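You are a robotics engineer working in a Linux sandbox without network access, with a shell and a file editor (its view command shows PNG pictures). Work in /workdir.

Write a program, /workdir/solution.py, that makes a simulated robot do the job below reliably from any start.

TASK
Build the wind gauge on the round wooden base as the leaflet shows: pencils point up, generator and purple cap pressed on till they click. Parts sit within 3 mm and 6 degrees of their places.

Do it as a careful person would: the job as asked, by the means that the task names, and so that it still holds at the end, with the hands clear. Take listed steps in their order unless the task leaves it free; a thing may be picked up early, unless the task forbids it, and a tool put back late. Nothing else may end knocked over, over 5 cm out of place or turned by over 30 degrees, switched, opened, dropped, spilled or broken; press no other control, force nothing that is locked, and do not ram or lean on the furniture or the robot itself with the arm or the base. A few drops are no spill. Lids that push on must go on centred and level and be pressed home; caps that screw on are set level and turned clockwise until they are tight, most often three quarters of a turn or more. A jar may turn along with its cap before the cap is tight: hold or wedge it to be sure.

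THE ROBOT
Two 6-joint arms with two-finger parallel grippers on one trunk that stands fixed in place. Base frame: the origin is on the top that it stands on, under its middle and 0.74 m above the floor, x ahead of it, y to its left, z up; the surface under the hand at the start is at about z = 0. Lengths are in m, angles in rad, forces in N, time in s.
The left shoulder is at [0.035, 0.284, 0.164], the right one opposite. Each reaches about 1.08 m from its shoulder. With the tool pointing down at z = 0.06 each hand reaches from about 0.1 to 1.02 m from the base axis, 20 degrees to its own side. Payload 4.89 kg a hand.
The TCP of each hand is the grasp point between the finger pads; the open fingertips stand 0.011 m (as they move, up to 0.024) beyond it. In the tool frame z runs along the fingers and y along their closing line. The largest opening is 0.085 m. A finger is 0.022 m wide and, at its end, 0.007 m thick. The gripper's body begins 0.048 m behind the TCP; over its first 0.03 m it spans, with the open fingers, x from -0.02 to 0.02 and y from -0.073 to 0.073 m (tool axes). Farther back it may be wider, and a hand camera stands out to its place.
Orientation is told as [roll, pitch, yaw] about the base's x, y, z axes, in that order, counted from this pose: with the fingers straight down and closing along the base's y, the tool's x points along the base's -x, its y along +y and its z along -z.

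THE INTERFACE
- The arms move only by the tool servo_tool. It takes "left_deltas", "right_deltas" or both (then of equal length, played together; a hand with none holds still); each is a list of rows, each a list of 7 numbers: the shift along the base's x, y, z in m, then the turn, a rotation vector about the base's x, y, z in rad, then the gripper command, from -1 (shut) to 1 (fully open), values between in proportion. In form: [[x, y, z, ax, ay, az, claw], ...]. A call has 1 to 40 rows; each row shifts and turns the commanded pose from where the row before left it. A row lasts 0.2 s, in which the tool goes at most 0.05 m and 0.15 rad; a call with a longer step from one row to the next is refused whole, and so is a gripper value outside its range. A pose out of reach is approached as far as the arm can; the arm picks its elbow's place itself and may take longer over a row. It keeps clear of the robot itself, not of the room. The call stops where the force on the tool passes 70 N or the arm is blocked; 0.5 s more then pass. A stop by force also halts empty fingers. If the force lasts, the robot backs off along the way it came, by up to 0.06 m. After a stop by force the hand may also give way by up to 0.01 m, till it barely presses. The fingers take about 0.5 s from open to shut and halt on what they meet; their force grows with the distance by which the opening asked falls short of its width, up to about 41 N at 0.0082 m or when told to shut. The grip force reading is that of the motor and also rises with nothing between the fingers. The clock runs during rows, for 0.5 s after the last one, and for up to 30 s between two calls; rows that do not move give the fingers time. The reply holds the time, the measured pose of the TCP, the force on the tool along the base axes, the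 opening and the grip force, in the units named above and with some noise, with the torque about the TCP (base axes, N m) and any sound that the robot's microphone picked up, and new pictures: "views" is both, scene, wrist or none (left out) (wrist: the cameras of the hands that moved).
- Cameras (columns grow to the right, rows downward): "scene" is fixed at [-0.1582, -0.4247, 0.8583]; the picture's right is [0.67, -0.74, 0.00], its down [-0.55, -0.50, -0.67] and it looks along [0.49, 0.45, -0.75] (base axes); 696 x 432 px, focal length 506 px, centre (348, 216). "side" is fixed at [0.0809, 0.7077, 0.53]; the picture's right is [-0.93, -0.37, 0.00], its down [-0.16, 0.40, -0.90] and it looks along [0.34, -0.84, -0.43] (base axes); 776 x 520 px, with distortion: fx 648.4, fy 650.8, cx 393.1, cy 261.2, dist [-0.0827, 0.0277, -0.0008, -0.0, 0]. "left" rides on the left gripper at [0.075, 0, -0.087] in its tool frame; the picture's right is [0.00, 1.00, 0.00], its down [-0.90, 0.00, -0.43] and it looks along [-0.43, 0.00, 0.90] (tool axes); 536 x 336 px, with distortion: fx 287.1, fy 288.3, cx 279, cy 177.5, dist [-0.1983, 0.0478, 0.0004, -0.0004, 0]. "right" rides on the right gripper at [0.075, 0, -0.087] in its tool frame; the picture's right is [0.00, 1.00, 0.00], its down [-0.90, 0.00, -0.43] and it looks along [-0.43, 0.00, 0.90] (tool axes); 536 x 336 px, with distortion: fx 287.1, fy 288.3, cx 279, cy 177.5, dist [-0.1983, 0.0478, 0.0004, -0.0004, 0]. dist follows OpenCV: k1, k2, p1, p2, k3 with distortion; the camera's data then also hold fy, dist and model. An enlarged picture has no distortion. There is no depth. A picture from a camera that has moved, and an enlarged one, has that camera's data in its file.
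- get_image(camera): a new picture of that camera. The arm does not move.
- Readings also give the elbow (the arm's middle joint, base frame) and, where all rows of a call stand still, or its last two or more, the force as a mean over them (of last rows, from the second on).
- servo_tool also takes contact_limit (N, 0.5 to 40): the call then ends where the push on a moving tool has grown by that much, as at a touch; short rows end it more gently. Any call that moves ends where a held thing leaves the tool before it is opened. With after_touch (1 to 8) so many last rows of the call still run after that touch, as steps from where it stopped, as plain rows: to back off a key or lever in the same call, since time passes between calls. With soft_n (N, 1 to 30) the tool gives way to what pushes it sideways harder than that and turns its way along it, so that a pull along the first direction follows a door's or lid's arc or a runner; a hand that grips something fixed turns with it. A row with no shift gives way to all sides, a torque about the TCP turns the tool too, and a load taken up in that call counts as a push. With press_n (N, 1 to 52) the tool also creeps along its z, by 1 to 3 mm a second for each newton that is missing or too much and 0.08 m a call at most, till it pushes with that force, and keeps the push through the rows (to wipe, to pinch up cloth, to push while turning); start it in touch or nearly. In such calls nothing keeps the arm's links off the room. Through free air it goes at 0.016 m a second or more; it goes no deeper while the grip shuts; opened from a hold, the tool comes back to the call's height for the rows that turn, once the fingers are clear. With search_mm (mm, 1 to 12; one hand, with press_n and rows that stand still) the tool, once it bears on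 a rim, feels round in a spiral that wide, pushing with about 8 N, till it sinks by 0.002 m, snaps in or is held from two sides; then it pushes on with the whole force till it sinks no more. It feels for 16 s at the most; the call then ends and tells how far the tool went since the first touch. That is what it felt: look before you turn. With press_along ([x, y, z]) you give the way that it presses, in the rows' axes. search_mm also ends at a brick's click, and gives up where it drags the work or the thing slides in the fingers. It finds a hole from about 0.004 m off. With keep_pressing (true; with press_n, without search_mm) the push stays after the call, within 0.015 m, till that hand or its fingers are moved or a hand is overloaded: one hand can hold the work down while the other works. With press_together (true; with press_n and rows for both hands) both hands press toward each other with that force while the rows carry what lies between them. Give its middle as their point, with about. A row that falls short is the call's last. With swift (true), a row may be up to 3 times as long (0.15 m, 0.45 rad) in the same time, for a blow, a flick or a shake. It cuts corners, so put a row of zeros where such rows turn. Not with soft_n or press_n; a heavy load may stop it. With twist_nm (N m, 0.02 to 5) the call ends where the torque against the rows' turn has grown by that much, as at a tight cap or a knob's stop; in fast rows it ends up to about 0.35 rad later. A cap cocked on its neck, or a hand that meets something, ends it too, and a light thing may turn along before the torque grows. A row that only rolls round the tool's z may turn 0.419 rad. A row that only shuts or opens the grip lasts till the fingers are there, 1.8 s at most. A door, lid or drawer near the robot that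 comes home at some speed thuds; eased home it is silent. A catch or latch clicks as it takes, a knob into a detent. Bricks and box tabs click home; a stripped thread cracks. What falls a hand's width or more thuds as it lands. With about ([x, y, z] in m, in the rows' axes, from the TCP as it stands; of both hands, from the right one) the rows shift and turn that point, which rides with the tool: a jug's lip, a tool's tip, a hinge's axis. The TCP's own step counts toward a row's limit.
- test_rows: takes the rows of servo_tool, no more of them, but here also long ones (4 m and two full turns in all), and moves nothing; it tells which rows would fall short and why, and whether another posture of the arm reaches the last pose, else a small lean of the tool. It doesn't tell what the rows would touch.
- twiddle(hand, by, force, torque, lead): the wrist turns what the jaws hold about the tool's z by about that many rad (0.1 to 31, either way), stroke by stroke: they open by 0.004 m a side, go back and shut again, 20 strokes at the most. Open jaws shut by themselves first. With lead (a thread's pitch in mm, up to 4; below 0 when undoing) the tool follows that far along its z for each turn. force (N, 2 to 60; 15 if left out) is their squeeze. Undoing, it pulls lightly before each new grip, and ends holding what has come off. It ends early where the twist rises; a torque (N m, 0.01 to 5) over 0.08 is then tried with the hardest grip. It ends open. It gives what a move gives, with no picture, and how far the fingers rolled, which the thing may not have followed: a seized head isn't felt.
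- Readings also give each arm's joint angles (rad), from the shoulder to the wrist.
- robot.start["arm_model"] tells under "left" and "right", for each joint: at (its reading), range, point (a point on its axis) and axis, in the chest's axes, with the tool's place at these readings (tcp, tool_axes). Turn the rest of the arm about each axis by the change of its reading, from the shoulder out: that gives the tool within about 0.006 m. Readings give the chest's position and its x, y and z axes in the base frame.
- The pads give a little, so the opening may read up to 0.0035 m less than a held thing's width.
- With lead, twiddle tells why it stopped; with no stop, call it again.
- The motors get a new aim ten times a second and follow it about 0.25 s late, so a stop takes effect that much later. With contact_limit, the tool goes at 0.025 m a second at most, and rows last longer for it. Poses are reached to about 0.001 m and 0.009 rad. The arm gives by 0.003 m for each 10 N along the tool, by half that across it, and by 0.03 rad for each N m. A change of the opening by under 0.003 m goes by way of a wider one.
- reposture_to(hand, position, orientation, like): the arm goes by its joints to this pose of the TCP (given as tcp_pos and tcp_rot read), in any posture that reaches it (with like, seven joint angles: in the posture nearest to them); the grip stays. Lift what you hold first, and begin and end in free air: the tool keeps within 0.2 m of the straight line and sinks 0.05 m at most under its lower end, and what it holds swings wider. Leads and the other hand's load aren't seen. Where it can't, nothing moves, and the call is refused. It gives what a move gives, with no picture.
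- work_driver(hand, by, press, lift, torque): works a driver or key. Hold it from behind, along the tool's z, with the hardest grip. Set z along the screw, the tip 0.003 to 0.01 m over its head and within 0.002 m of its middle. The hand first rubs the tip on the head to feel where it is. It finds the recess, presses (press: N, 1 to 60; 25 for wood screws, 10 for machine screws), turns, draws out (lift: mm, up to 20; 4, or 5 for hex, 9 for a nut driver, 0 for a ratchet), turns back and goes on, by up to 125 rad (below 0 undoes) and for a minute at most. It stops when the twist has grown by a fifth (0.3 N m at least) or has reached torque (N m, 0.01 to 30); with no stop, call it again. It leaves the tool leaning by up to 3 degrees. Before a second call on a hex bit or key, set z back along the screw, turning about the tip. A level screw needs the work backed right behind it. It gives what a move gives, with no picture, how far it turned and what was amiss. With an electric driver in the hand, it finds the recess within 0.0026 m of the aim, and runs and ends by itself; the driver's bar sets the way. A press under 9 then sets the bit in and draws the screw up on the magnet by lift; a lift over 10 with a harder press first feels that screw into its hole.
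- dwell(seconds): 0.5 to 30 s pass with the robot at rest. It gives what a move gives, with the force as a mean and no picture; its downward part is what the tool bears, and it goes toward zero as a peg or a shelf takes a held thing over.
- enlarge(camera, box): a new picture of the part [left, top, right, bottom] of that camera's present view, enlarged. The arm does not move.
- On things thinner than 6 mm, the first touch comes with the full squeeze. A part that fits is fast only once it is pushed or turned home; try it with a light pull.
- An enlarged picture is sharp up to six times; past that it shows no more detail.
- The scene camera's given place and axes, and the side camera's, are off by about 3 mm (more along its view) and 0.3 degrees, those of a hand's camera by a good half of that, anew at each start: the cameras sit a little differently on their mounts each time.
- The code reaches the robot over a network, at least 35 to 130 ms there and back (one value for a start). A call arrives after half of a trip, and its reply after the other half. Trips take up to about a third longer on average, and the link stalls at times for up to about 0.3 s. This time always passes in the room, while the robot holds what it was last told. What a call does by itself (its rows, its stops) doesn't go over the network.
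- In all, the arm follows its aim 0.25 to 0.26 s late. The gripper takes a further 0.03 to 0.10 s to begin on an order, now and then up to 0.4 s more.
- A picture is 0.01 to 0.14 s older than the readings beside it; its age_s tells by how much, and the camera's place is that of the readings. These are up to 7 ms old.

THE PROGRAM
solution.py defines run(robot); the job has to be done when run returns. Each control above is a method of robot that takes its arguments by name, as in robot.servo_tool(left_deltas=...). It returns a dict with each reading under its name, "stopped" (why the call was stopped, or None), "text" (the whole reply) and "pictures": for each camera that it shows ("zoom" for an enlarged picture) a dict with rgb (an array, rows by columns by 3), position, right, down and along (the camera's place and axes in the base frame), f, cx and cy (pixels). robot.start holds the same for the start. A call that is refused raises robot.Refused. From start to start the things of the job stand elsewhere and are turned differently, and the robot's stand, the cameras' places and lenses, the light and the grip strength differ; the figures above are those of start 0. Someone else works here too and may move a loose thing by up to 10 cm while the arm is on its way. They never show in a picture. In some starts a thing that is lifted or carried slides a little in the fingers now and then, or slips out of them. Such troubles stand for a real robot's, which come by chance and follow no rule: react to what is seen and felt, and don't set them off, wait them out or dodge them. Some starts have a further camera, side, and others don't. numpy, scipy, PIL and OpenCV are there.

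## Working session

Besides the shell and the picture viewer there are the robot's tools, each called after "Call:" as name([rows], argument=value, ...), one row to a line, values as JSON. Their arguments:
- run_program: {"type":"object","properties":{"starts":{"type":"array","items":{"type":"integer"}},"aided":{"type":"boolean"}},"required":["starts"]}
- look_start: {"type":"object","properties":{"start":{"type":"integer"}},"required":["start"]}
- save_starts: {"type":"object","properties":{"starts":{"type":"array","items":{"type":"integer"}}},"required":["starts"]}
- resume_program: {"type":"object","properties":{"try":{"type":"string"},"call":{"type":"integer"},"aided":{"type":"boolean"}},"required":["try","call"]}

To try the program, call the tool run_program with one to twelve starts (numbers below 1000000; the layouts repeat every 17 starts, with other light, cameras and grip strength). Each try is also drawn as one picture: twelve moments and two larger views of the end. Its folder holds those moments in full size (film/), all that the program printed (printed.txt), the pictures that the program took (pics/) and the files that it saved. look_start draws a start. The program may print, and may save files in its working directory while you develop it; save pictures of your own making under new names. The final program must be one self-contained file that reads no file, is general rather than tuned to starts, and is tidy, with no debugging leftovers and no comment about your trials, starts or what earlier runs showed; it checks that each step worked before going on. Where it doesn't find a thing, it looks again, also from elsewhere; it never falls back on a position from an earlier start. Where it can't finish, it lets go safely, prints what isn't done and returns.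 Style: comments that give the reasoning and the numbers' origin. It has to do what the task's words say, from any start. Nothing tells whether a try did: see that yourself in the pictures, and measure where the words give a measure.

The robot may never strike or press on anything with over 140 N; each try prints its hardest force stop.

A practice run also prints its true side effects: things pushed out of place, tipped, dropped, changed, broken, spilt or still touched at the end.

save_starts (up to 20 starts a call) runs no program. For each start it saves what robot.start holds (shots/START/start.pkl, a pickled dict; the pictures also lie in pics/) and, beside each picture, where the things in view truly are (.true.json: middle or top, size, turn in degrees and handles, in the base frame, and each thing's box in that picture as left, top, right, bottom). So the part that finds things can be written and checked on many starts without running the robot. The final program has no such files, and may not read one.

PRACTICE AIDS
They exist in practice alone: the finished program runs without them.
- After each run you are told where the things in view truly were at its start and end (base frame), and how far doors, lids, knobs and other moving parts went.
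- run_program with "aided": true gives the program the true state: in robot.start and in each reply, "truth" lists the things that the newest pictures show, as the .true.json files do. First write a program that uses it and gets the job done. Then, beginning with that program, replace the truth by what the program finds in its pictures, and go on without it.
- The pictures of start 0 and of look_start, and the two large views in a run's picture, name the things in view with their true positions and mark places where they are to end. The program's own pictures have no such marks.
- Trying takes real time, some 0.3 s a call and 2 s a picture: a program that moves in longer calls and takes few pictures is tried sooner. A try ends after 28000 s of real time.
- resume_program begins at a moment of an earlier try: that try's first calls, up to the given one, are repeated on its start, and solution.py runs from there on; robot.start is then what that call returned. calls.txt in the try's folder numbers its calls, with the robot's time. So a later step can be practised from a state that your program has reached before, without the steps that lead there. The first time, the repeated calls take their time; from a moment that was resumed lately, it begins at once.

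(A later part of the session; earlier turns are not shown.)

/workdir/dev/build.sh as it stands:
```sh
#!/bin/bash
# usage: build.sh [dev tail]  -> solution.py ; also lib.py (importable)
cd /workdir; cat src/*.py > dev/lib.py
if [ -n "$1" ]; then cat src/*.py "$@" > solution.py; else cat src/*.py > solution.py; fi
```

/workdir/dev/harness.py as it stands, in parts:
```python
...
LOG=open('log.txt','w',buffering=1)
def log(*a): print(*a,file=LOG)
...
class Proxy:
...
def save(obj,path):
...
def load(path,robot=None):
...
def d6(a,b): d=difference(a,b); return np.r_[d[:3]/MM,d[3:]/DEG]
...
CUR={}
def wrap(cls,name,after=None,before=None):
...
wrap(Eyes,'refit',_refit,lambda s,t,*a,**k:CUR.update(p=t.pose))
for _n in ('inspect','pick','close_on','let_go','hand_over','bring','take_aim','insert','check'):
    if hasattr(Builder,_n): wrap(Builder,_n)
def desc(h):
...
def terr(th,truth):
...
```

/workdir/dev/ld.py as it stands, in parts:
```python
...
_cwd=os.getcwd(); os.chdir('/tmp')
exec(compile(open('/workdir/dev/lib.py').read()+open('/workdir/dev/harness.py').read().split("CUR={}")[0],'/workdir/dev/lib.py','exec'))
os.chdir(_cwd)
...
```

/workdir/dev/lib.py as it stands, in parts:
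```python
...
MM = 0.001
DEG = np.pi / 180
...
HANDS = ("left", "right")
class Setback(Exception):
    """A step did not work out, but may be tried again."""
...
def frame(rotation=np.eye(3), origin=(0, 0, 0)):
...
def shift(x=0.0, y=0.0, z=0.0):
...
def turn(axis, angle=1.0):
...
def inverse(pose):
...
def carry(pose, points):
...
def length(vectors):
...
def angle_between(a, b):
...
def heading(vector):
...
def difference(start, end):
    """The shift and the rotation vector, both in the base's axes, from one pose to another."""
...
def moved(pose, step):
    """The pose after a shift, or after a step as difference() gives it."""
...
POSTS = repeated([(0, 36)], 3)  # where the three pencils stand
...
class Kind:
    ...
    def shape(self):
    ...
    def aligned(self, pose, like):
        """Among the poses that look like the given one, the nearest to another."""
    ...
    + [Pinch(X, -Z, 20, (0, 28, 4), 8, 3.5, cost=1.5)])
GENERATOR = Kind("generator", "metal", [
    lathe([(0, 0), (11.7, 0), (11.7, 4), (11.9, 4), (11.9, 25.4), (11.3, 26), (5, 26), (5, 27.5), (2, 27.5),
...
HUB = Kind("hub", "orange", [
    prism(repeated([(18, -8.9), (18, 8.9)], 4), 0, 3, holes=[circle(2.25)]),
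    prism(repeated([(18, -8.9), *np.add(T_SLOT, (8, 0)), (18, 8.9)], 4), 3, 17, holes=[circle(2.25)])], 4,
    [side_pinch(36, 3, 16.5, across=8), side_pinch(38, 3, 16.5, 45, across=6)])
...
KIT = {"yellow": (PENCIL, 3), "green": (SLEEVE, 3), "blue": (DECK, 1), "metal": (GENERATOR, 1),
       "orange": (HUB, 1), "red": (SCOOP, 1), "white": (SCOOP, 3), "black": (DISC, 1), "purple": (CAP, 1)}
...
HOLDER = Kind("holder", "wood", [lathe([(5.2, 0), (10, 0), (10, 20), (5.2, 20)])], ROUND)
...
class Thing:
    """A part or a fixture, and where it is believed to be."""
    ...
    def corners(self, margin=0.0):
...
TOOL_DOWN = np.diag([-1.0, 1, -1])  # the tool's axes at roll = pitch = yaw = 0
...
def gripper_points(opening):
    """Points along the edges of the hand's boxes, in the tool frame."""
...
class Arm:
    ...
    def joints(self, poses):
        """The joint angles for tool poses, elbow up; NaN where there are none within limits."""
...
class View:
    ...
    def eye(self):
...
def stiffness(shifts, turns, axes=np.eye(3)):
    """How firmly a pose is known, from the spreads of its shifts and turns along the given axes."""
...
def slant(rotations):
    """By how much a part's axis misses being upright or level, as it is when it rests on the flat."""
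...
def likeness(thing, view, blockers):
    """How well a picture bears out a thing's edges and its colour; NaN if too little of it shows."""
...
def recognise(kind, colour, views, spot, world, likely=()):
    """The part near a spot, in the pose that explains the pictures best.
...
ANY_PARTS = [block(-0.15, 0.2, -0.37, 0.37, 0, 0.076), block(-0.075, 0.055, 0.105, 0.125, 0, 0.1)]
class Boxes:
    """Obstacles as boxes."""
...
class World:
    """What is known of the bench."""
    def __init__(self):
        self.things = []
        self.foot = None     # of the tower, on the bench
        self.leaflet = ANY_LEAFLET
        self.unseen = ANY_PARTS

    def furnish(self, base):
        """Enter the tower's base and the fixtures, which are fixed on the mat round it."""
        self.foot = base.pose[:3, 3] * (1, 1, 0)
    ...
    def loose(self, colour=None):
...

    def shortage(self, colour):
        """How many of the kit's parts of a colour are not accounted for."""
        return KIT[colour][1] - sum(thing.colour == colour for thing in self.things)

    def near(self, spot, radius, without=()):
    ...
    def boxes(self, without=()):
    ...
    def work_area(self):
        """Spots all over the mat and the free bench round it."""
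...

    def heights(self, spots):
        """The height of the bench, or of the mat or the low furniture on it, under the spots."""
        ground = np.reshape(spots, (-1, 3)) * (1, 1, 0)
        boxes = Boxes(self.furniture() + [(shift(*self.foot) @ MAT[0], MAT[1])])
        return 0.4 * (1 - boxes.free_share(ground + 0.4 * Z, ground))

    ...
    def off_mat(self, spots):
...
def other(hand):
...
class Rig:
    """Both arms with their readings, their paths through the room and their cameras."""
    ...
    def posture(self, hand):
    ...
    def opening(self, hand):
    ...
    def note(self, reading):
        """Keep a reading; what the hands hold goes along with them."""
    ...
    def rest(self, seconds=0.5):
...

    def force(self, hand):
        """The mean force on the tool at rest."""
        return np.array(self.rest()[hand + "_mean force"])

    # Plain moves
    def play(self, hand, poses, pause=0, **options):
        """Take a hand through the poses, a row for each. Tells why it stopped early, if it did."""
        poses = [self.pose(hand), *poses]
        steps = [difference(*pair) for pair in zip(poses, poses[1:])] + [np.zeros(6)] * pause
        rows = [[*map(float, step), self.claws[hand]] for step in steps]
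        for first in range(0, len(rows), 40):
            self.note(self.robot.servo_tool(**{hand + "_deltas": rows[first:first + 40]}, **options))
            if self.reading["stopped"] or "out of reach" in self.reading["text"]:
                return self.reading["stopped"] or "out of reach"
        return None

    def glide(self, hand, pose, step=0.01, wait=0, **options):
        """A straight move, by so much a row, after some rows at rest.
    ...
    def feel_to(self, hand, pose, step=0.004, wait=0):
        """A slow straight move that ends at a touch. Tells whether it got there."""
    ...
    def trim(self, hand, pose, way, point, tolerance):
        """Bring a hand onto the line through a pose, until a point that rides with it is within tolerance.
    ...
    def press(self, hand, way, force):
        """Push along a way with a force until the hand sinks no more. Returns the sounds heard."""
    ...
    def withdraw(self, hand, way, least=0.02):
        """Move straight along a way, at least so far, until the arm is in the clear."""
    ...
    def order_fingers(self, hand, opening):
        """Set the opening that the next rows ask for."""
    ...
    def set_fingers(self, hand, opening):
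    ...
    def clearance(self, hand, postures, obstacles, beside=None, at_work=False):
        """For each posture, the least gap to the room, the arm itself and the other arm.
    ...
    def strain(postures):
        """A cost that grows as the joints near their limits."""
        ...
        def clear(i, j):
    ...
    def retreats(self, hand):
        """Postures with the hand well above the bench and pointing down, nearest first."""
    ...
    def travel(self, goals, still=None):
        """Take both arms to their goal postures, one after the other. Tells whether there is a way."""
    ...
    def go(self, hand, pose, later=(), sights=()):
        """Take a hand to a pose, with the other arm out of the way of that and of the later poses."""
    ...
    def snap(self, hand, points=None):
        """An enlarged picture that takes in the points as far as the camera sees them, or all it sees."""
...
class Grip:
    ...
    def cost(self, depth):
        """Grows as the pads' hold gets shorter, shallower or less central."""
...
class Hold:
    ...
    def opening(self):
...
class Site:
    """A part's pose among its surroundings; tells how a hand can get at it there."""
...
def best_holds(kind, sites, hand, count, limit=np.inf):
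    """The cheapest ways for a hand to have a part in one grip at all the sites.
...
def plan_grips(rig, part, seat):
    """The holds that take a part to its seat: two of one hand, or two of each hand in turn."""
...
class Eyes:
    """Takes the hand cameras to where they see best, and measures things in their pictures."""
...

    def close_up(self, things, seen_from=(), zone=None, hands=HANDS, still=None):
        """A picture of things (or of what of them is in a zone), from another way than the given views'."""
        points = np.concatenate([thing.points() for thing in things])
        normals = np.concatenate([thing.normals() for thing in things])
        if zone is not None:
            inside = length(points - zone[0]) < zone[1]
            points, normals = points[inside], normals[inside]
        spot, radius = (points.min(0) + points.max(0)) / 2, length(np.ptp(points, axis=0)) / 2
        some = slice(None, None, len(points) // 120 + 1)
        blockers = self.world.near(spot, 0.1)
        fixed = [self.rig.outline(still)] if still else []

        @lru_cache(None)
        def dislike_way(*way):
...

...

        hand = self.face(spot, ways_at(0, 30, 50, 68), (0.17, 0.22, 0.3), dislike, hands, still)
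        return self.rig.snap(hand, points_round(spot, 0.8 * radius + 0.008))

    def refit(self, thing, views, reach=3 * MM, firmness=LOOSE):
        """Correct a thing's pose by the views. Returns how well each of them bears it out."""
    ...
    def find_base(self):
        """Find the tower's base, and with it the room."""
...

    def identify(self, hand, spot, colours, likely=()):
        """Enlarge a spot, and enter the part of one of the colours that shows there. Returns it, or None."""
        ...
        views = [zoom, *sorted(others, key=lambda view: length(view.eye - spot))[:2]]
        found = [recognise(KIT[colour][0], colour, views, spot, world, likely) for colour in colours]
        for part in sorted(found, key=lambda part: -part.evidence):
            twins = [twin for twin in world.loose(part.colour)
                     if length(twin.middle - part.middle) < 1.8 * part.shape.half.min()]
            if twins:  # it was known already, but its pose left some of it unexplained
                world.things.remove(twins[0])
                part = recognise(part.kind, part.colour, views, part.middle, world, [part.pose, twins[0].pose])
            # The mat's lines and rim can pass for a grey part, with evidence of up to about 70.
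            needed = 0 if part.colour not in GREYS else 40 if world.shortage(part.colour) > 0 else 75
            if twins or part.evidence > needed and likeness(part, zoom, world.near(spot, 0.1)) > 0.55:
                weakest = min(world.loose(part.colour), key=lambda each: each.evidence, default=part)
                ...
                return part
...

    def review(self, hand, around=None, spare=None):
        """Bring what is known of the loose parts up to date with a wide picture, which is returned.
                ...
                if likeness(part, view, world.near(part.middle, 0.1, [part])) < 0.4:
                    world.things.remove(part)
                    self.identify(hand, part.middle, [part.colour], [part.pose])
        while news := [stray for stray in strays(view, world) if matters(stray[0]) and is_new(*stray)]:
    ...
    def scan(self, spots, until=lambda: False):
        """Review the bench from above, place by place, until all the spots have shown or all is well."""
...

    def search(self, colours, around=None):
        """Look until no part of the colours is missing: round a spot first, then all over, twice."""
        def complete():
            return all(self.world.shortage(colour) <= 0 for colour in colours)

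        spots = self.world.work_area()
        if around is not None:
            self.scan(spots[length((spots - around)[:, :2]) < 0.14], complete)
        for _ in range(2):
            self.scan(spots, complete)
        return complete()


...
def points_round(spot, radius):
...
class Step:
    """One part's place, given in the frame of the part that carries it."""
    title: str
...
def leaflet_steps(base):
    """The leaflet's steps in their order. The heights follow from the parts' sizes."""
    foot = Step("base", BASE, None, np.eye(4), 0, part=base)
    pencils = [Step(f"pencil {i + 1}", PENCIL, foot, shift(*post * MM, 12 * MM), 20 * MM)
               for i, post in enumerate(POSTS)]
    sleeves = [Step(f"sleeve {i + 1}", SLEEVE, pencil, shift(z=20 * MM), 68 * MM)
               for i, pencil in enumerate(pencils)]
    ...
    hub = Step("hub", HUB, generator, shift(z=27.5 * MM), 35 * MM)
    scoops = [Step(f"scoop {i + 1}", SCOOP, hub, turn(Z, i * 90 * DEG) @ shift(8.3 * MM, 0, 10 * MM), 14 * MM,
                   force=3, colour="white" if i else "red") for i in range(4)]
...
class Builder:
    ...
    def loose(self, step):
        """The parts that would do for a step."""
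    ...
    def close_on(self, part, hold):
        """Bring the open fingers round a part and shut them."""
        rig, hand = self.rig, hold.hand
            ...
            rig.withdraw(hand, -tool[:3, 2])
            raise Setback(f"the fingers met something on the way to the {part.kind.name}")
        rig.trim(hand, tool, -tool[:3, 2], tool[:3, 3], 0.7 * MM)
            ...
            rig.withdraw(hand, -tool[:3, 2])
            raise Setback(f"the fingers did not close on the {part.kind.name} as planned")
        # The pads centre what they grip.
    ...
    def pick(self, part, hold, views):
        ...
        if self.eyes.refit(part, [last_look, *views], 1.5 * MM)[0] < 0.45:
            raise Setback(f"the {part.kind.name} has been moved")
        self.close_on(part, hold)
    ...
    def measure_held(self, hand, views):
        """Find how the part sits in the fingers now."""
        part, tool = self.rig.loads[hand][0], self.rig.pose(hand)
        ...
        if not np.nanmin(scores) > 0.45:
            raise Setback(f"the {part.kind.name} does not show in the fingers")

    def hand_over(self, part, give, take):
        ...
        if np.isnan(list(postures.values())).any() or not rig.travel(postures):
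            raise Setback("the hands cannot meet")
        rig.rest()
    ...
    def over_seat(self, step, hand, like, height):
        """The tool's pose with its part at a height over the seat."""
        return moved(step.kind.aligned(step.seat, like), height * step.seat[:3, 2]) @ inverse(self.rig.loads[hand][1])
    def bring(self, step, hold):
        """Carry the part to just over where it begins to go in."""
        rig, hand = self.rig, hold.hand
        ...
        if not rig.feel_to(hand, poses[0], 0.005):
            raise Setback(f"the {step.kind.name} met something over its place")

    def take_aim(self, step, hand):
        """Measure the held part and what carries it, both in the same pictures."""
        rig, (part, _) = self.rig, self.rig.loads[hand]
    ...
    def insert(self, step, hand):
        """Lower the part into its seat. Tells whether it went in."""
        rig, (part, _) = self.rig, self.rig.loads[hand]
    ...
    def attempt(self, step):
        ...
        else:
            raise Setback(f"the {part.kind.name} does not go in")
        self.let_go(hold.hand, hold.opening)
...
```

```bash
cd /workdir && cp -r src /tmp/src_bak1 && python - <<'EOF'
import re
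def sub(path, old, new, count=1):
    s=open(path).read(); assert s.count(old)>=1, (path, old); open(path,'w').write(s.replace(old,new) if count==0 else s.replace(old,new,count))

# rig: notice a lost load
sub('src/50_rig.py','''            self.note(self.robot.servo_tool(**{hand + "_deltas": rows[first:first + 40]}, **options))
''','''            self.note(self.robot.servo_tool(**{hand + "_deltas": rows[first:first + 40]}, **options))
            self.check_load(hand)
''')
sub('src/50_rig.py','''    def force(self, hand):
        """The mean force on the tool at rest."""
        return np.array(self.rest()[hand + "_mean force"])
''','''    def check_load(self, hand):
        """Fingers that shut all the way have lost their part: the thinnest hold is 4 mm wide."""
        if self.loads[hand] and self.opening(hand) < 1.5 * MM:
            (part, _), self.loads[hand] = self.loads[hand], None
            if not self.loads[other(hand)]:
                self.world.forget(part)
            raise Setback(f"the {part.kind.name} slipped out of the {hand} hand")
''')
sub('src/48_room.py','''        self.unseen = ANY_PARTS

''','''        self.unseen = ANY_PARTS
        self.last_seen = {}  # for each colour, where a part of it went missing

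''')
sub('src/48_room.py','''    def shortage(self, colour):''','''    def forget(self, part):
        self.things.remove(part)
        self.last_seen[part.colour] = part.middle

    def shortage(self, colour):''')
sub('src/48_room.py','''    def heights(self, spots):''','''    def free_spots(self):
        """The spots on the mat that have the most room round them."""
        spots = self.work_area()
        room = np.minimum(Boxes(self.boxes()).distance(spots + 0.01 * Z), -2 * self.off_mat(spots))
        return spots[np.argsort(-room)[:15]]

    def heights(self, spots):''')

# eyes
sub('src/60_eyes.py','''    def close_up(self, things, seen_from=(), zone=None, hands=HANDS, still=None):''','''    def close_up(self, things, seen_from=(), zone=None, hands=HANDS, still=None, margin=0.008):''')
sub('src/60_eyes.py','''0.8 * radius + 0.008))''','''0.8 * radius + margin))''')
sub('src/60_eyes.py','''        found = [recognise(KIT[colour][0], colour, views, spot, world, likely) for colour in colours]
''','''        if colours == ("yellow",):
            likely = [*likely, *(thing.pose for thing in world.near(spot, 0.06) if thing.kind is HOLDER)]
        found = [recognise(KIT[colour][0], colour, views, spot, world, likely) for colour in colours]
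''')
sub('src/60_eyes.py','''            if twins:  # it was known already, but its pose left some of it unexplained
                world.things.remove(twins[0])
                part = recognise(part.kind, part.colour, views, part.middle, world, [part.pose, twins[0].pose])
''','''            if twins:  # it was known already, but its pose left some of it unexplained
                self.update(twins[0], views, [part.pose])
                return twins[0]
''')
sub('src/60_eyes.py','''            if twins or part.evidence > needed and''','''            if part.evidence > needed and''')
sub('src/60_eyes.py','''    def identify(self, hand''','''    def update(self, part, views, likely=()):
        """Recognise a known part anew. Tells whether the first of the views shows it."""
        others = copy(self.world)
        others.things = [thing for thing in self.world.things if thing is not part]
        found = recognise(part.kind, part.colour, views, part.middle, others, [part.pose, *likely])
        part.pose, part.evidence = found.pose, found.evidence
        return not likeness(part, views[0], others.near(part.middle, 0.1)) < 0.5

    def inspect(self, part):
        """Measure a loose part in two close-ups, which are returned, and make sure of what lies round it."""
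        self.recent, views = [], []
        for margin in 0.02, 0.01:
            views.insert(0, self.close_up([part], views, margin=margin))
            if not self.update(part, views):
                self.world.forget(part)
                raise Setback(f"the {part.kind.name} is not where it was seen")
            self.review(views[0].hand, part.middle, part)
        return views

    def identify(self, hand''')
sub('src/60_eyes.py','''                    world.things.remove(part)
                    self.identify(hand, part.middle, [part.colour], [part.pose])''','''                    world.forget(part)
                    self.identify(hand, part.middle, (part.colour,), [part.pose])''')
sub('src/60_eyes.py','''    def search(self, colours, around=None):
        """Look until no part of the colours is missing: round a spot first, then all over, twice."""
        def complete():
            return all(self.world.shortage(colour) <= 0 for colour in colours)

        spots = self.world.work_area()
        if around is not None:
            self.scan(spots[length((spots - around)[:, :2]) < 0.14], complete)
        for _ in range(2):
            self.scan(spots, complete)
        return complete()
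''','''    def search(self):
        """Look for the missing parts: round where they were seen last, then all over, twice."""
        world, spots = self.world, self.world.work_area()
        for colour, around in list(world.last_seen.items()):
            self.scan(spots[length((spots - around)[:, :2]) < 0.14], lambda: world.shortage(colour) <= 0)
        world.last_seen = {}
        for _ in range(2):
            self.scan(spots, lambda: max(map(world.shortage, KIT)) <= 0)
''')
EOF
cat > src/70_work.py <<'EOF'
# --------------------------------------------------------------------------------------------
# The work

@dataclass(eq=False)
class Step:
    """One part's place, given in the frame of the part that carries it."""
    title: str
    colour: str
    carrier: "Step"
    place: np.ndarray
    travel: float  # from where the part begins to go in, down to its seat
    clicks: bool = False
    part: Thing = None  # once it is in place

    @property
    def kind(self):
        return KIT[self.colour][0]

    @property
    def seat(self):
        return self.carrier.part.pose @ self.place

    def miss(self, part):
        """How far a part's middle and its axes are from their place."""
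        pose, seat = self.kind.aligned(part.pose, self.seat), self.seat
        return length(part.middle - carry(seat, part.shape.middle)), length(difference(seat, pose)[3:])


def leaflet_steps(base):
    """The leaflet's steps in their order. The heights follow from the parts' sizes."""
    foot = Step("base", "wood", None, np.eye(4), 0, part=base)
    pencils = [Step(f"pencil {i + 1}", "yellow", foot, shift(*post * MM, 12 * MM), 20 * MM)
               for i, post in enumerate(POSTS)]
    sleeves = [Step(f"sleeve {i + 1}", "green", pencil, shift(z=20 * MM), 68 * MM)
               for i, pencil in enumerate(pencils)]
    deck = Step("deck", "blue", foot, shift(z=72 * MM), 28 * MM)
    generator = Step("generator", "metal", deck, shift(z=8 * MM), 12 * MM, clicks=True)
    hub = Step("hub", "orange", generator, shift(z=27.5 * MM), 35 * MM)
    scoops = [Step(f"scoop {i + 1}", "white" if i else "red", hub,
                   turn(Z, i * 90 * DEG) @ shift(8.3 * MM, 0, 10 * MM), 14 * MM) for i in range(4)]
    disc = Step("disc", "black", generator, shift(z=44.5 * MM), 18 * MM)
    cap = Step("cap", "purple", generator, shift(z=52.5 * MM), 10 * MM, clicks=True)
    return [*pencils, *sleeves, deck, generator, hub, *scoops, disc, cap]


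class Builder:
    ATTEMPTS = 8  # at one step

    def __init__(self, robot):
        self.world = World()
        self.rig = Rig(robot, self.world)
        self.eyes = Eyes(self.rig)
        self.steps = []

    # Picking up

    def choose(self, step):
        """A loose part for the step, its close-ups, and the holds that take it to its seat."""
        self.eyes.search()
        parts = sorted(self.world.loose(step.colour), key=lambda part: length(part.middle - step.seat[:3, 3]))
        for part in parts:
            views = self.eyes.inspect(part)
            holds = plan_grips(self.rig, part, step.seat)[1]
            if holds:
                return part, views, holds
        for part in self.world.loose(step.colour):  # it may be easier to get at in the open
            here = Site(self.rig, part, part.pose, 0.5)
            plans = [plan for hand in HANDS for plan in best_holds(part.kind, [here], hand, 1)]
            if plans:
                hold, = min(plans, key=lambda plan: plan[0])[1]
                self.pick(part, hold, [])
                break
        raise Setback(f"there is no {step.kind.name} that can be taken to its place")

    def close_on(self, part, hold):
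        """Bring the open fingers round a part and shut them."""
        rig, hand = self.rig, hold.hand
        tool = part.kind.aligned(part.pose, hold.part) @ hold.in_part
        rig.order_fingers(hand, hold.opening)
        if rig.glide(hand, tool @ shift(z=-0.03), wait=2, contact_limit=5) or not rig.feel_to(hand, tool):
            rig.withdraw(hand, -tool[:3, 2])
            raise Setback(f"the fingers met something on the way to the {part.kind.name}")
        rig.trim(hand, tool, -tool[:3, 2], tool[:3, 3], 0.7 * MM)
        rig.set_fingers(hand, 0)
        if not max(hold.grip.width - 4 * MM, 2 * MM) < rig.opening(hand) < hold.grip.width + 2 * MM:
            self.let_go(hand, hold.opening)
            raise Setback(f"the fingers did not close on the {part.kind.name} as planned")
        # The pads centre what they grip.
        held = inverse(rig.pose(hand)) @ part.kind.aligned(part.pose, hold.part)
        rig.loads[hand] = part, shift(y=-(held @ hold.grip.pinch.pose)[1, 3]) @ held

    def pick(self, part, hold, views):
        rig, hand = self.rig, hold.hand
        rig.go(hand, hold.tool @ shift(z=-hold.standoff), [hold.tool])
        rig.rest()
        last_look = rig.snap(hand, part.corners(0.006))
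        if self.eyes.refit(part, [last_look, *views], 1.5 * MM)[0] < 0.45:
            raise Setback(f"the {part.kind.name} has been moved")
        self.close_on(part, hold)
        rig.withdraw(hand, Z, 0.03)

    def let_go(self, hand, opening):
        self.rig.loads[hand] = None
        self.rig.set_fingers(hand, opening)
        self.rig.withdraw(hand, -self.rig.pose(hand)[:3, 2], 0.03)
        self.rig.order_fingers(hand, self.rig.IDLE_OPENING)

    def measure_held(self, hand, views):
        """Find how the part sits in the fingers now."""
        part, tool = self.rig.loads[hand][0], self.rig.pose(hand)
        # It can slide and turn between the pads, but hardly against them.
        firmness = stiffness((3 * MM, 0.5 * MM, 3 * MM), (2 * DEG, 8 * DEG, 2 * DEG), tool[:3, :3])
        scores = self.eyes.refit(part, views, 6 * MM, firmness)
        if not np.nanmin(scores) > 0.45:
            raise Setback(f"the {part.kind.name} does not show in the fingers")
        self.rig.loads[hand] = part, inverse(tool) @ part.pose

    def hand_over(self, part, give, take):
        rig = self.rig
        postures = {give.hand: rig.arms[give.hand].joints(give.part @ inverse(rig.loads[give.hand][1]))[0],
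                    take.hand: rig.arms[take.hand].joints(take.tool @ shift(z=-take.standoff))[0]}
        if np.isnan(list(postures.values())).any() or not rig.travel(postures):
            raise Setback("the hands cannot meet")
        rig.rest()
        self.measure_held(give.hand, [rig.snap(hand, part.corners(0.004)) for hand in HANDS])
        self.close_on(part, take)
        self.let_go(give.hand, give.opening)

    def put_down(self, hand):
        """Lay what a hand holds on a free spot of the mat, as low and level as its grip allows."""
        rig, (part, held) = self.rig, self.rig.loads[hand]
        middle = carry(held, part.shape.middle)
        points = np.r_[carry(held, part.shape.points), gripper_points(rig.opening(hand))]

        def laid(lean):
            tool = frame(TOOL_DOWN) @ turn(Y, lean * DEG) @ shift(*-middle)
            height = -carry(tool, points)[:, 2].min()
            return height + 0.03 * abs(slant(tool @ held)), shift(z=height) @ tool

        tool = min(map(laid, range(-45, 46, 3)), key=lambda entry: entry[0])[1]
        tools = np.array([shift(*spot) @ turn(Z, yaw * DEG) @ tool
                          for spot in self.world.free_spots() for yaw in range(0, 360, 30)])
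        postures, obstacles = rig.arms[hand].joints(tools), rig.obstacles()
        room = np.minimum(rig.clearance(hand, postures, obstacles, at_work=True), [
            obstacles.distance(carry(each, points[::10])).min() for each in tools])
        tool = tools[np.argmax(np.minimum(room, 0.03) - 0.02 * rig.strain(postures))]
        rig.go(hand, shift(z=0.03 + part.radius) @ tool, [tool])
        rig.feel_to(hand, shift(z=0.008) @ tool)
        rig.press(hand, -Z, 2)
        self.let_go(hand, rig.opening(hand) + 0.012)

    def free_hands(self):
        """Leave both hands empty and in the clear."""
        for hand in HANDS:
            with suppress(Setback):
                if self.rig.clearance(hand, self.rig.posture(hand), self.rig.obstacles())[0] < self.rig.LEAST:
                    self.rig.withdraw(hand, Z)
                if self.rig.loads[hand]:
                    self.put_down(hand)
            if not self.rig.loads[hand]:
                self.rig.order_fingers(hand, self.rig.IDLE_OPENING)

    # Putting in place

    def over_seat(self, step, hand, like, height):
        """The tool's pose with its part at a height over the seat."""
        return moved(step.kind.aligned(step.seat, like), height * step.seat[:3, 2]) @ inverse(self.rig.loads[hand][1])

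    def bring(self, step, hold):
        """Carry the part to just over where it begins to go in."""
        rig, hand = self.rig, hold.hand
        poses = [self.over_seat(step, hand, hold.part, step.travel + more) for more in np.arange(1, 8) * 0.014]
        gaps = rig.clearance(hand, rig.arms[hand].joints(poses), rig.obstacles())
        rig.go(hand, poses[np.argmax(np.minimum(gaps, 3 * rig.LEAST))], [poses[0]])
        if not rig.feel_to(hand, poses[0], 0.005):
            raise Setback(f"the {step.kind.name} met something over its place")

    def remeasure(self, step, views):
        """Measure a part of the tower anew; what it carries goes along with it."""
        before = step.part.pose
        turns = (0.5 * DEG, 0.5 * DEG, 5 * DEG if step.part.kind is HUB else 0.5 * DEG)  # the hub can spin
        self.eyes.refit(step.part, views, 2 * MM, stiffness(0.5 * MM, turns))
        for each in self.steps:
            if each.carrier is step and each.part:
                each.part.pose = step.part.pose @ inverse(before) @ each.part.pose

    def take_aim(self, step, hand):
        """Measure the held part and what carries it, both in the same pictures."""
        rig, (part, _) = self.rig, self.rig.loads[hand]
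        carrier, mouth = step.carrier.part, carry(step.seat, (0, 0, step.travel))
        zone = (mouth + part.middle) / 2, length(mouth - part.middle) / 2 + max(part.radius, 0.02)
        rig.rest()
        views = [rig.snap(hand, np.r_[part.corners(0.004), points_round(mouth, 0.015)])]
        views.append(self.eyes.close_up([part, carrier], views, zone, [other(hand)], still=hand))
        rig.check_load(hand)
        self.measure_held(hand, views)
        self.remeasure(step.carrier, views)

    def insert(self, step, hand):
        """Lower the part into its seat. Tells whether it went in."""
        rig, (part, _) = self.rig, self.rig.loads[hand]
        down = -step.seat[:3, 2]

        def over(height):
            return self.over_seat(step, hand, part.pose, height)

        rig.feel_to(hand, over(step.travel + 4 * MM))
        rig.trim(hand, over(0), down, carry(step.seat, (0, 0, step.travel)), 0.25 * MM)
        if step.travel > 0.025:
            rig.feel_to(hand, over(3 * MM), 0.003)
        sounds = rig.press(hand, down, 4)
        entered = (over(0)[:3, 3] - rig.pose(hand)[:3, 3]) @ down < step.travel - 4 * MM
        for force in (10, 18, 28, 40) if step.clicks and entered else ():
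            if "snap" not in sounds:
                sounds += rig.press(hand, down, force)
        if entered and (not step.clicks or "snap" in sounds):
            return True
        rig.glide(hand, over(step.travel + 0.014), 0.004)
        return False

    def check(self, step, part):
        """Measure a part that has been put in place, and count the step as done if it sits well."""
        self.rig.rest()
        views = [self.rig.snap(hand, part.corners(0.012)) for hand in HANDS]
        self.remeasure(step.carrier, views)
        scores = self.eyes.refit(part, views, 4 * MM, stiffness(3 * MM, 3 * DEG))
        if not np.nanmin(scores) > 0.5:
            self.eyes.inspect(part)
        distance, angle = step.miss(part)
        if distance > 2.5 * MM or angle > 5 * DEG:
            raise Setback(f"the {part.kind.name} sits {distance / MM:.1f} mm and {angle / DEG:.1f} degrees off")
        part.pose, part.loose, step.part = part.kind.aligned(part.pose, step.seat), False, part

    def attempt(self, step):
        part, views, holds = self.choose(step)
        self.pick(part, holds[0], views)
        if len(holds) > 2:
            self.hand_over(part, *holds[1:3])
        hold = holds[-1]
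        self.bring(step, hold)
        for _ in range(3):
            self.take_aim(step, hold.hand)
            if self.insert(step, hold.hand):
                break
        else:
            raise Setback(f"the {part.kind.name} does not go in")
        self.let_go(hold.hand, hold.opening)
        self.check(step, part)

    # The whole job

    def survey(self):
        self.steps = leaflet_steps(self.eyes.find_base())
        self.eyes.scan(self.world.work_area())
        self.eyes.search()
        self.world.unseen = []

    def accomplish(self, step):
        """Try a step until it is done. Tells whether it is."""
        for _ in range(self.ATTEMPTS):
            try:
                self.attempt(step)
                return True
            except (Setback, self.rig.robot.Refused) as setback:
                print(f"{step.title}: {setback}")
                self.free_hands()
        return False

    def stand_back(self):
        for hand in HANDS:
            with suppress(Setback):
                any(self.rig.travel({hand: posture}) for posture in self.rig.retreats(hand)[:5])


EOF
cat > dev/t_full.py <<'EOF'

RESUME=''
STOP=15
def run(robot):
    t0=time.time()
    if RESUME:
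        p=Proxy(robot,int(RESUME.split('_')[-1][:-4])); b,p.start=load(RESUME,p); b.rig.reading={**b.rig.reading,**robot.start}; CUR['robot']=p
    else:
        p=Proxy(robot); CUR['robot']=p; b=Builder(p)
    w=b.world
    try:
        if not RESUME:
            b.survey(); log('survey short',{c:w.shortage(c) for c in KIT if w.shortage(c)},[(t.colour,round(terr(t,p.seen.values()))) for t in w.loose() if terr(t,p.seen.values())>3])
        for step in b.steps[:STOP]:
            if step.part: continue
            b.eyes.recent=[]; save((b,p.start),f'ck_{p.n}.pkl'); log('=====',step.title,'call',p.n,'pics',p.pics,'real',round(time.time()-t0),'in calls',round(p.t))
            if not b.accomplish(step): break
        b.eyes.recent=[]; save((b,p.start),f'ck_{p.n}.pkl')
        b.stand_back()
    except Exception: print(traceback.format_exc()[-300:]); traceback.print_exc(file=LOG)
    log('end call',p.n,'pics',p.pics,'real',round(time.time()-t0),'in calls',round(p.t))
    print('done',sum(bool(s.part) for s in b.steps))
EOF
python - <<'EOF'
s=open('/workdir/dev/harness.py').read()
s=s.replace("for _n in ('inspect','pick','close_on','let_go','hand_over','bring','take_aim','insert','check'):\n    if hasattr(Builder,_n): wrap(Builder,_n)",
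"""for _n in ('pick','close_on','let_go','hand_over','bring','take_aim','insert','put_down','free_hands'): wrap(Builder,_n)
for _n in ('inspect','scan'): wrap(Eyes,_n)
wrap(Builder,'check',lambda r,s,step,part:log('  CHECK',step.title,d6(step.seat,part.pose)))
def _init(s,*a): log('  SETBACK',*a); Exception.__init__(s,*a)
Setback.__init__=_init""")
open('/workdir/dev/harness.py','w').write(s)
EOF
dev/build.sh dev/harness.py dev/t_full.py && python -m pyflakes dev/lib.py 2>&1 | head; python -c "import ast;ast.parse(open('/workdir/solution.py').read())"
```

```text
python3.13: No module named pyflakes
```

```bash
cd /workdir && cat > dev/e_plan.py <<'EOF'
from ld import *
def desc(h):
    T=h.tool; return f"{h.hand[0]} w{h.grip.width/MM:.0f} l{np.degrees(angle_between(T[:3,2],-Z)):.0f} g{h.gap/MM:.0f}"
class R: pass
for f in sys.argv[1:]:
    r=R(); b,r.start=load(glob.glob(f+'/ck_*.pkl')[0],r); w=b.world; w.last_seen={}
    steps=leaflet_steps(w.things[0]); out=[]; t0=time.time()
    for st in steps:
        parts=sorted(w.loose(st.colour),key=lambda p:length(p.middle-st.seat[:3,3]))
        for part in parts:
            c,holds=plan_grips(b.rig,part,st.seat)
            if holds: break
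            out.append(f'{st.title}: FAIL at {np.round((part.middle-w.foot)*1000)}')
        if holds and c>7: out.append(f"{st.title}:{c:.1f} "+'|'.join(desc(h) for h in (holds[0],holds[-1]))+(' HO' if len(holds)>2 else ''))
        if not parts: out.append(st.title+' none'); part=Thing(st.kind,st.seat); w.things.append(part)
        part.pose=st.seat; part.loose=False; st.part=part
    print(f,round(time.time()-t0),out,flush=True)
EOF
(dev/py dev/e_plan.py runs/018_start{1,2,3,4,5,6} > /tmp/a.txt 2>&1 &  dev/py dev/e_plan.py runs/018_start{8,10,11,13,15,16} > /tmp/b.txt 2>&1; wait); cat /tmp/a.txt /tmp/b.txt | cut -c1-500
```

```text
runs/018_start1 18 ['scoop 3:7.3 l w34 l20 g4|r w4 l15 g4 HO', 'scoop 4:8.3 l w14 l7 g4|r w4 l15 g4 HO', 'cap: FAIL at [-162.    2.    6.]']
runs/018_start2 16 ['scoop 1:7.4 r w34 l13 g4|l w4 l15 g4 HO']
runs/018_start3 16 ['scoop 2:7.5 l w34 l10 g4|r w4 l15 g4 HO']
runs/018_start4 19 ['pencil 2 none', 'pencil 3 none', 'scoop 2:7.2 l w34 l20 g4|r w4 l15 g4 HO', 'scoop 4:8.3 l w34 l4 g4|r w4 l15 g4 HO']
runs/018_start5 36 ['scoop 1:7.3 l w34 l14 g4|r w4 l15 g4 HO', 'scoop 2:7.4 r w34 l20 g4|l w4 l15 g4 HO', 'scoop 3: FAIL at [  81. -181.   30.]', 'scoop 3: FAIL at [  76. -181.   21.]', 'scoop 3: FAIL at [  19. -246.   23.]', 'scoop 4: FAIL at [  81. -181.   30.]', 'scoop 4: FAIL at [  76. -181.   21.]', 'disc: FAIL at [ 131. -113.   28.]', 'disc:8.5 r w34 l16 g4|r w34 l60 g2']
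runs/018_start6 18 ['pencil 2 none', 'pencil 3 none', 'scoop 2: FAIL at [  -3. -126.   24.]', 'scoop 3: FAIL at [  -3. -126.   24.]', 'scoop 3:7.1 l w14 l7 g4|r w4 l15 g4 HO', 'scoop 4: FAIL at [  -3. -126.   24.]']
runs/018_start8 19 ['pencil 3 none', 'scoop 1:7.2 r w34 l1 g4|l w4 l15 g4 HO', 'cap:8.8 r w16 l16 g4|r w16 l75 g4']
runs/018_start10 24 ['scoop 2:7.4 r w34 l9 g4|l w4 l15 g4 HO', 'scoop 3:7.3 r w34 l25 g4|l w4 l15 g4 HO', 'scoop 4:7.0 l w34 l34 g4|r w4 l15 g4 HO']
runs/018_start11 26 ['scoop 1:7.3 r w34 l7 g4|l w4 l15 g4 HO', 'scoop 3:7.1 l w34 l23 g4|r w4 l15 g4 HO', 'scoop 4:7.6 l w14 l4 g4|r w4 l30 g4 HO', 'disc: FAIL at [-159. -220.   19.]']
runs/018_start13 19 ['pencil 3: FAIL at [-148.  258.   16.]', 'scoop 2:7.5 l w34 l3 g4|r w4 l15 g4 HO', 'scoop 4:7.2 l w34 l9 g4|r w4 l15 g4 HO']
runs/018_start15 11 ['pencil 1 none', 'pencil 2 none', 'pencil 3 none', 'scoop 4:7.2 l w34 l18 g4|r w4 l15 g4 HO']
runs/018_start16 17 ['scoop 3:8.0 l w34 l12 g4|r w4 l15 g4 HO', 'scoop 4:7.4 l w34 l8 g4|r w4 l15 g4 HO']
```

```bash
cd /workdir && cat > dev/e_p2.py <<'EOF'
from ld import *
def desc(h):
    T=h.tool; return f"{h.hand[0]} w{h.grip.width/MM:.0f} l{np.degrees(angle_between(T[:3,2],-Z)):.0f} az{np.degrees(heading(T[:3,2])):.0f} g{h.gap/MM:.0f} c{h.cost:.1f}+{h.grip.cost(h.depth):.1f}"
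class R: pass
for f,col,at in (('runs/018_start1','purple',(-162,2,6)),('runs/018_start6','white',(-3,-126,24)),('runs/018_start5','white',(19,-246,23)),('runs/018_start5','white',(76,-181,21))):
    r=R(); b,r.start=load(glob.glob(f+'/ck_*.pkl')[0],r); w=b.world
    part=min(w.loose(col),key=lambda p:length(p.middle-w.foot-np.array(at)*MM))
    print(f,part.middle*1000,np.round(part.pose[:3,:3],2).tolist(),part.evidence,b.rig.arms['left'].base,[(t.colour,np.round((t.middle-part.middle)*1000)) for t in w.near(part.middle,0.04,[part])])
    here=Site(b.rig,part,part.pose,0.5)
    for h in HANDS:
        print([f'{c:.1f} '+desc(x) for c,(x,) in best_holds(part.kind,[here],h,3)])
EOF
dev/py dev/e_p2.py; python - <<'EOF'
import cv2,glob
import numpy as np
ims=[]
for s in (1,6,5):
    f=sorted(glob.glob(f'/workdir/runs/018_start{s}/film/*'))[0]; print(f); im=cv2.imread(f); ims.append(cv2.resize(im,(700,int(700*im.shape[0]/im.shape[1]))))
print([i.shape for i in ims])
EOF
ls runs/018_start6/pics | head -20; ls shots | head -30
```

```text
/workdir/runs/018_start1/film/00_0s.png
/workdir/runs/018_start6/film/00_0s.png
/workdir/runs/018_start5/film/00_0s.png
[(437, 700, 3), (437, 700, 3), (437, 700, 3)]
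000_left.json
000_left.png
000_right.json
000_right.png
000_scene.json
000_scene.png
000_side.json
000_side.png
003_zoom.json
003_zoom.png
007_zoom.json
007_zoom.png
011_zoom.json
011_zoom.png
016_zoom.json
016_zoom.png
021_zoom.json
021_zoom.png
026_zoom.json
026_zoom.png
0
1
10
11
12
13
14
15
16
2
3
4
5
6
7
8
9Traceback (most recent call last):
  File "/workdir/dev/e_p2.py", line 8, in <module>
    print(f,part.middle*1000,np.round(part.pose[:3,:3],2).tolist(),part.evidence,b.rig.arms['left'].base,[(t.colour,np.round((t.middle-part.middle)*1000)) for t in w.near(part.middle,0.04,[part])])
                                                                   ^^^^^^^^^^^^^
AttributeError: 'Thing' object has no attribute 'evidence'
```

```bash
cd /workdir && sed -i 's/part.evidence,//' dev/e_p2.py && dev/py dev/e_p2.py; python - <<'EOF'
import cv2,glob,json
import numpy as np
ims=[]
for s,name,at in ((1,'spindle cap',None),(6,'wind scoop',(0.335,None)),(5,'wind scoop',None)):
    for cam in ('scene',):
        im=cv2.imread(f'/workdir/shots/{s}/pics/000_{cam}.png') if glob.glob(f'/workdir/shots/{s}/pics/000_{cam}.png') else None
        print(s,glob.glob(f'/workdir/shots/{s}/pics/*.true.json'))
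        T=json.load(open(glob.glob(f'/workdir/shots/{s}/pics/*scene.true.json')[0]))
        T=T if isinstance(T,list) else T.get('things',T)
        print([(t['name'],t.get('centre'),t.get('size'),t.get('yaw')) for t in T if t['name'] in (name,'tower base')])
EOF
```

```text
runs/018_start1 [172.81 206.43   6.5 ] [[0.25, 0.97, -0.01], [0.96, -0.25, -0.09], [-0.09, 0.01, -1.0]] [0.06 0.42 0.16] []
['2.0 l w16 l14 az169 g4 c0.6+1.4', '2.1 l w16 l14 az169 g4 c0.6+1.5', '2.3 l w16 l29 az159 g4 c0.4+1.8']
['0.9 r w16 l5 az-99 g4 c0.2+0.7', '0.9 r w16 l5 az-99 g4 c0.2+0.7', '1.1 r w16 l5 az-99 g4 c0.2+0.9']
runs/018_start6 [331.86  29.11  23.67] [[-0.98, -0.16, 0.15], [0.21, -0.84, 0.49], [0.05, 0.51, 0.86]] [0.06 0.42 0.16] [('wood', array([  3., 126.,   4.])), ('wood', array([ -9., 126.,  -8.])), ('wood', array([16., 14.,  2.])), ('wood', array([ 16., -44.,   2.]))]
[]
[]
runs/018_start5 [354.22 -41.23  23.17] [[-0.98, 0.17, 0.06], [-0.11, -0.83, 0.55], [0.14, 0.54, 0.83]] [0.06 0.42 0.16] [('wood', array([-6., 18.,  2.])), ('wood', array([ -6., -40.,   2.]))]
['5.7 l w34 l38 az70 g2 c2.1+3.5', '5.8 l w34 l38 az70 g2 c2.2+3.5']
['6.0 r w34 l38 az70 g2 c2.4+3.5', '6.0 r w34 l38 az70 g2 c2.4+3.5']
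runs/018_start5 [410.76  24.25  21.46] [[-0.96, 0.26, 0.05], [0.05, 0.0, 1.0], [0.26, 0.96, -0.01]] [0.06 0.42 0.16] [('wood', array([-63.,  11.,   4.])), ('red', array([-24.,  69.,  -4.])), ('black', array([53., -7., 19.])), ('white', array([ 5., -0.,  9.]))]
[]
[]
1 ['/workdir/shots/1/pics/000_side.true.json', '/workdir/shots/1/pics/000_scene.true.json', '/workdir/shots/1/pics/000_right.true.json', '/workdir/shots/1/pics/000_left.true.json']
[('spindle cap', [0.173, 0.207, 0.008], [0.016, 0.016, 0.015], 157.0)]
6 ['/workdir/shots/6/pics/000_side.true.json', '/workdir/shots/6/pics/000_scene.true.json', '/workdir/shots/6/pics/000_right.true.json', '/workdir/shots/6/pics/000_left.true.json']
[('wind scoop', [0.438, 0.054, 0.019], [0.071, 0.02, 0.034], 129.0), ('wind scoop', [0.332, 0.028, 0.022], [0.071, 0.02, 0.034], 165.0), ('wind scoop', [0.284, -0.078, 0.019], [0.071, 0.02, 0.034], 139.0), ('wind scoop', [0.474, -0.114, 0.012], [0.071, 0.02, 0.034], -37.0)]
5 ['/workdir/shots/5/pics/000_side.true.json', '/workdir/shots/5/pics/000_scene.true.json', '/workdir/shots/5/pics/000_right.true.json', '/workdir/shots/5/pics/000_left.true.json']
[('wind scoop', [0.385, 0.094, 0.02], [0.071, 0.02, 0.034], -106.0), ('wind scoop', [0.413, 0.024, 0.019], [0.071, 0.02, 0.034], 179.0), ('wind scoop', [0.193, 0.279, 0.015], [0.071, 0.02, 0.034], 62.0), ('wind scoop', [0.355, -0.042, 0.022], [0.071, 0.02, 0.034], -173.0)]
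```

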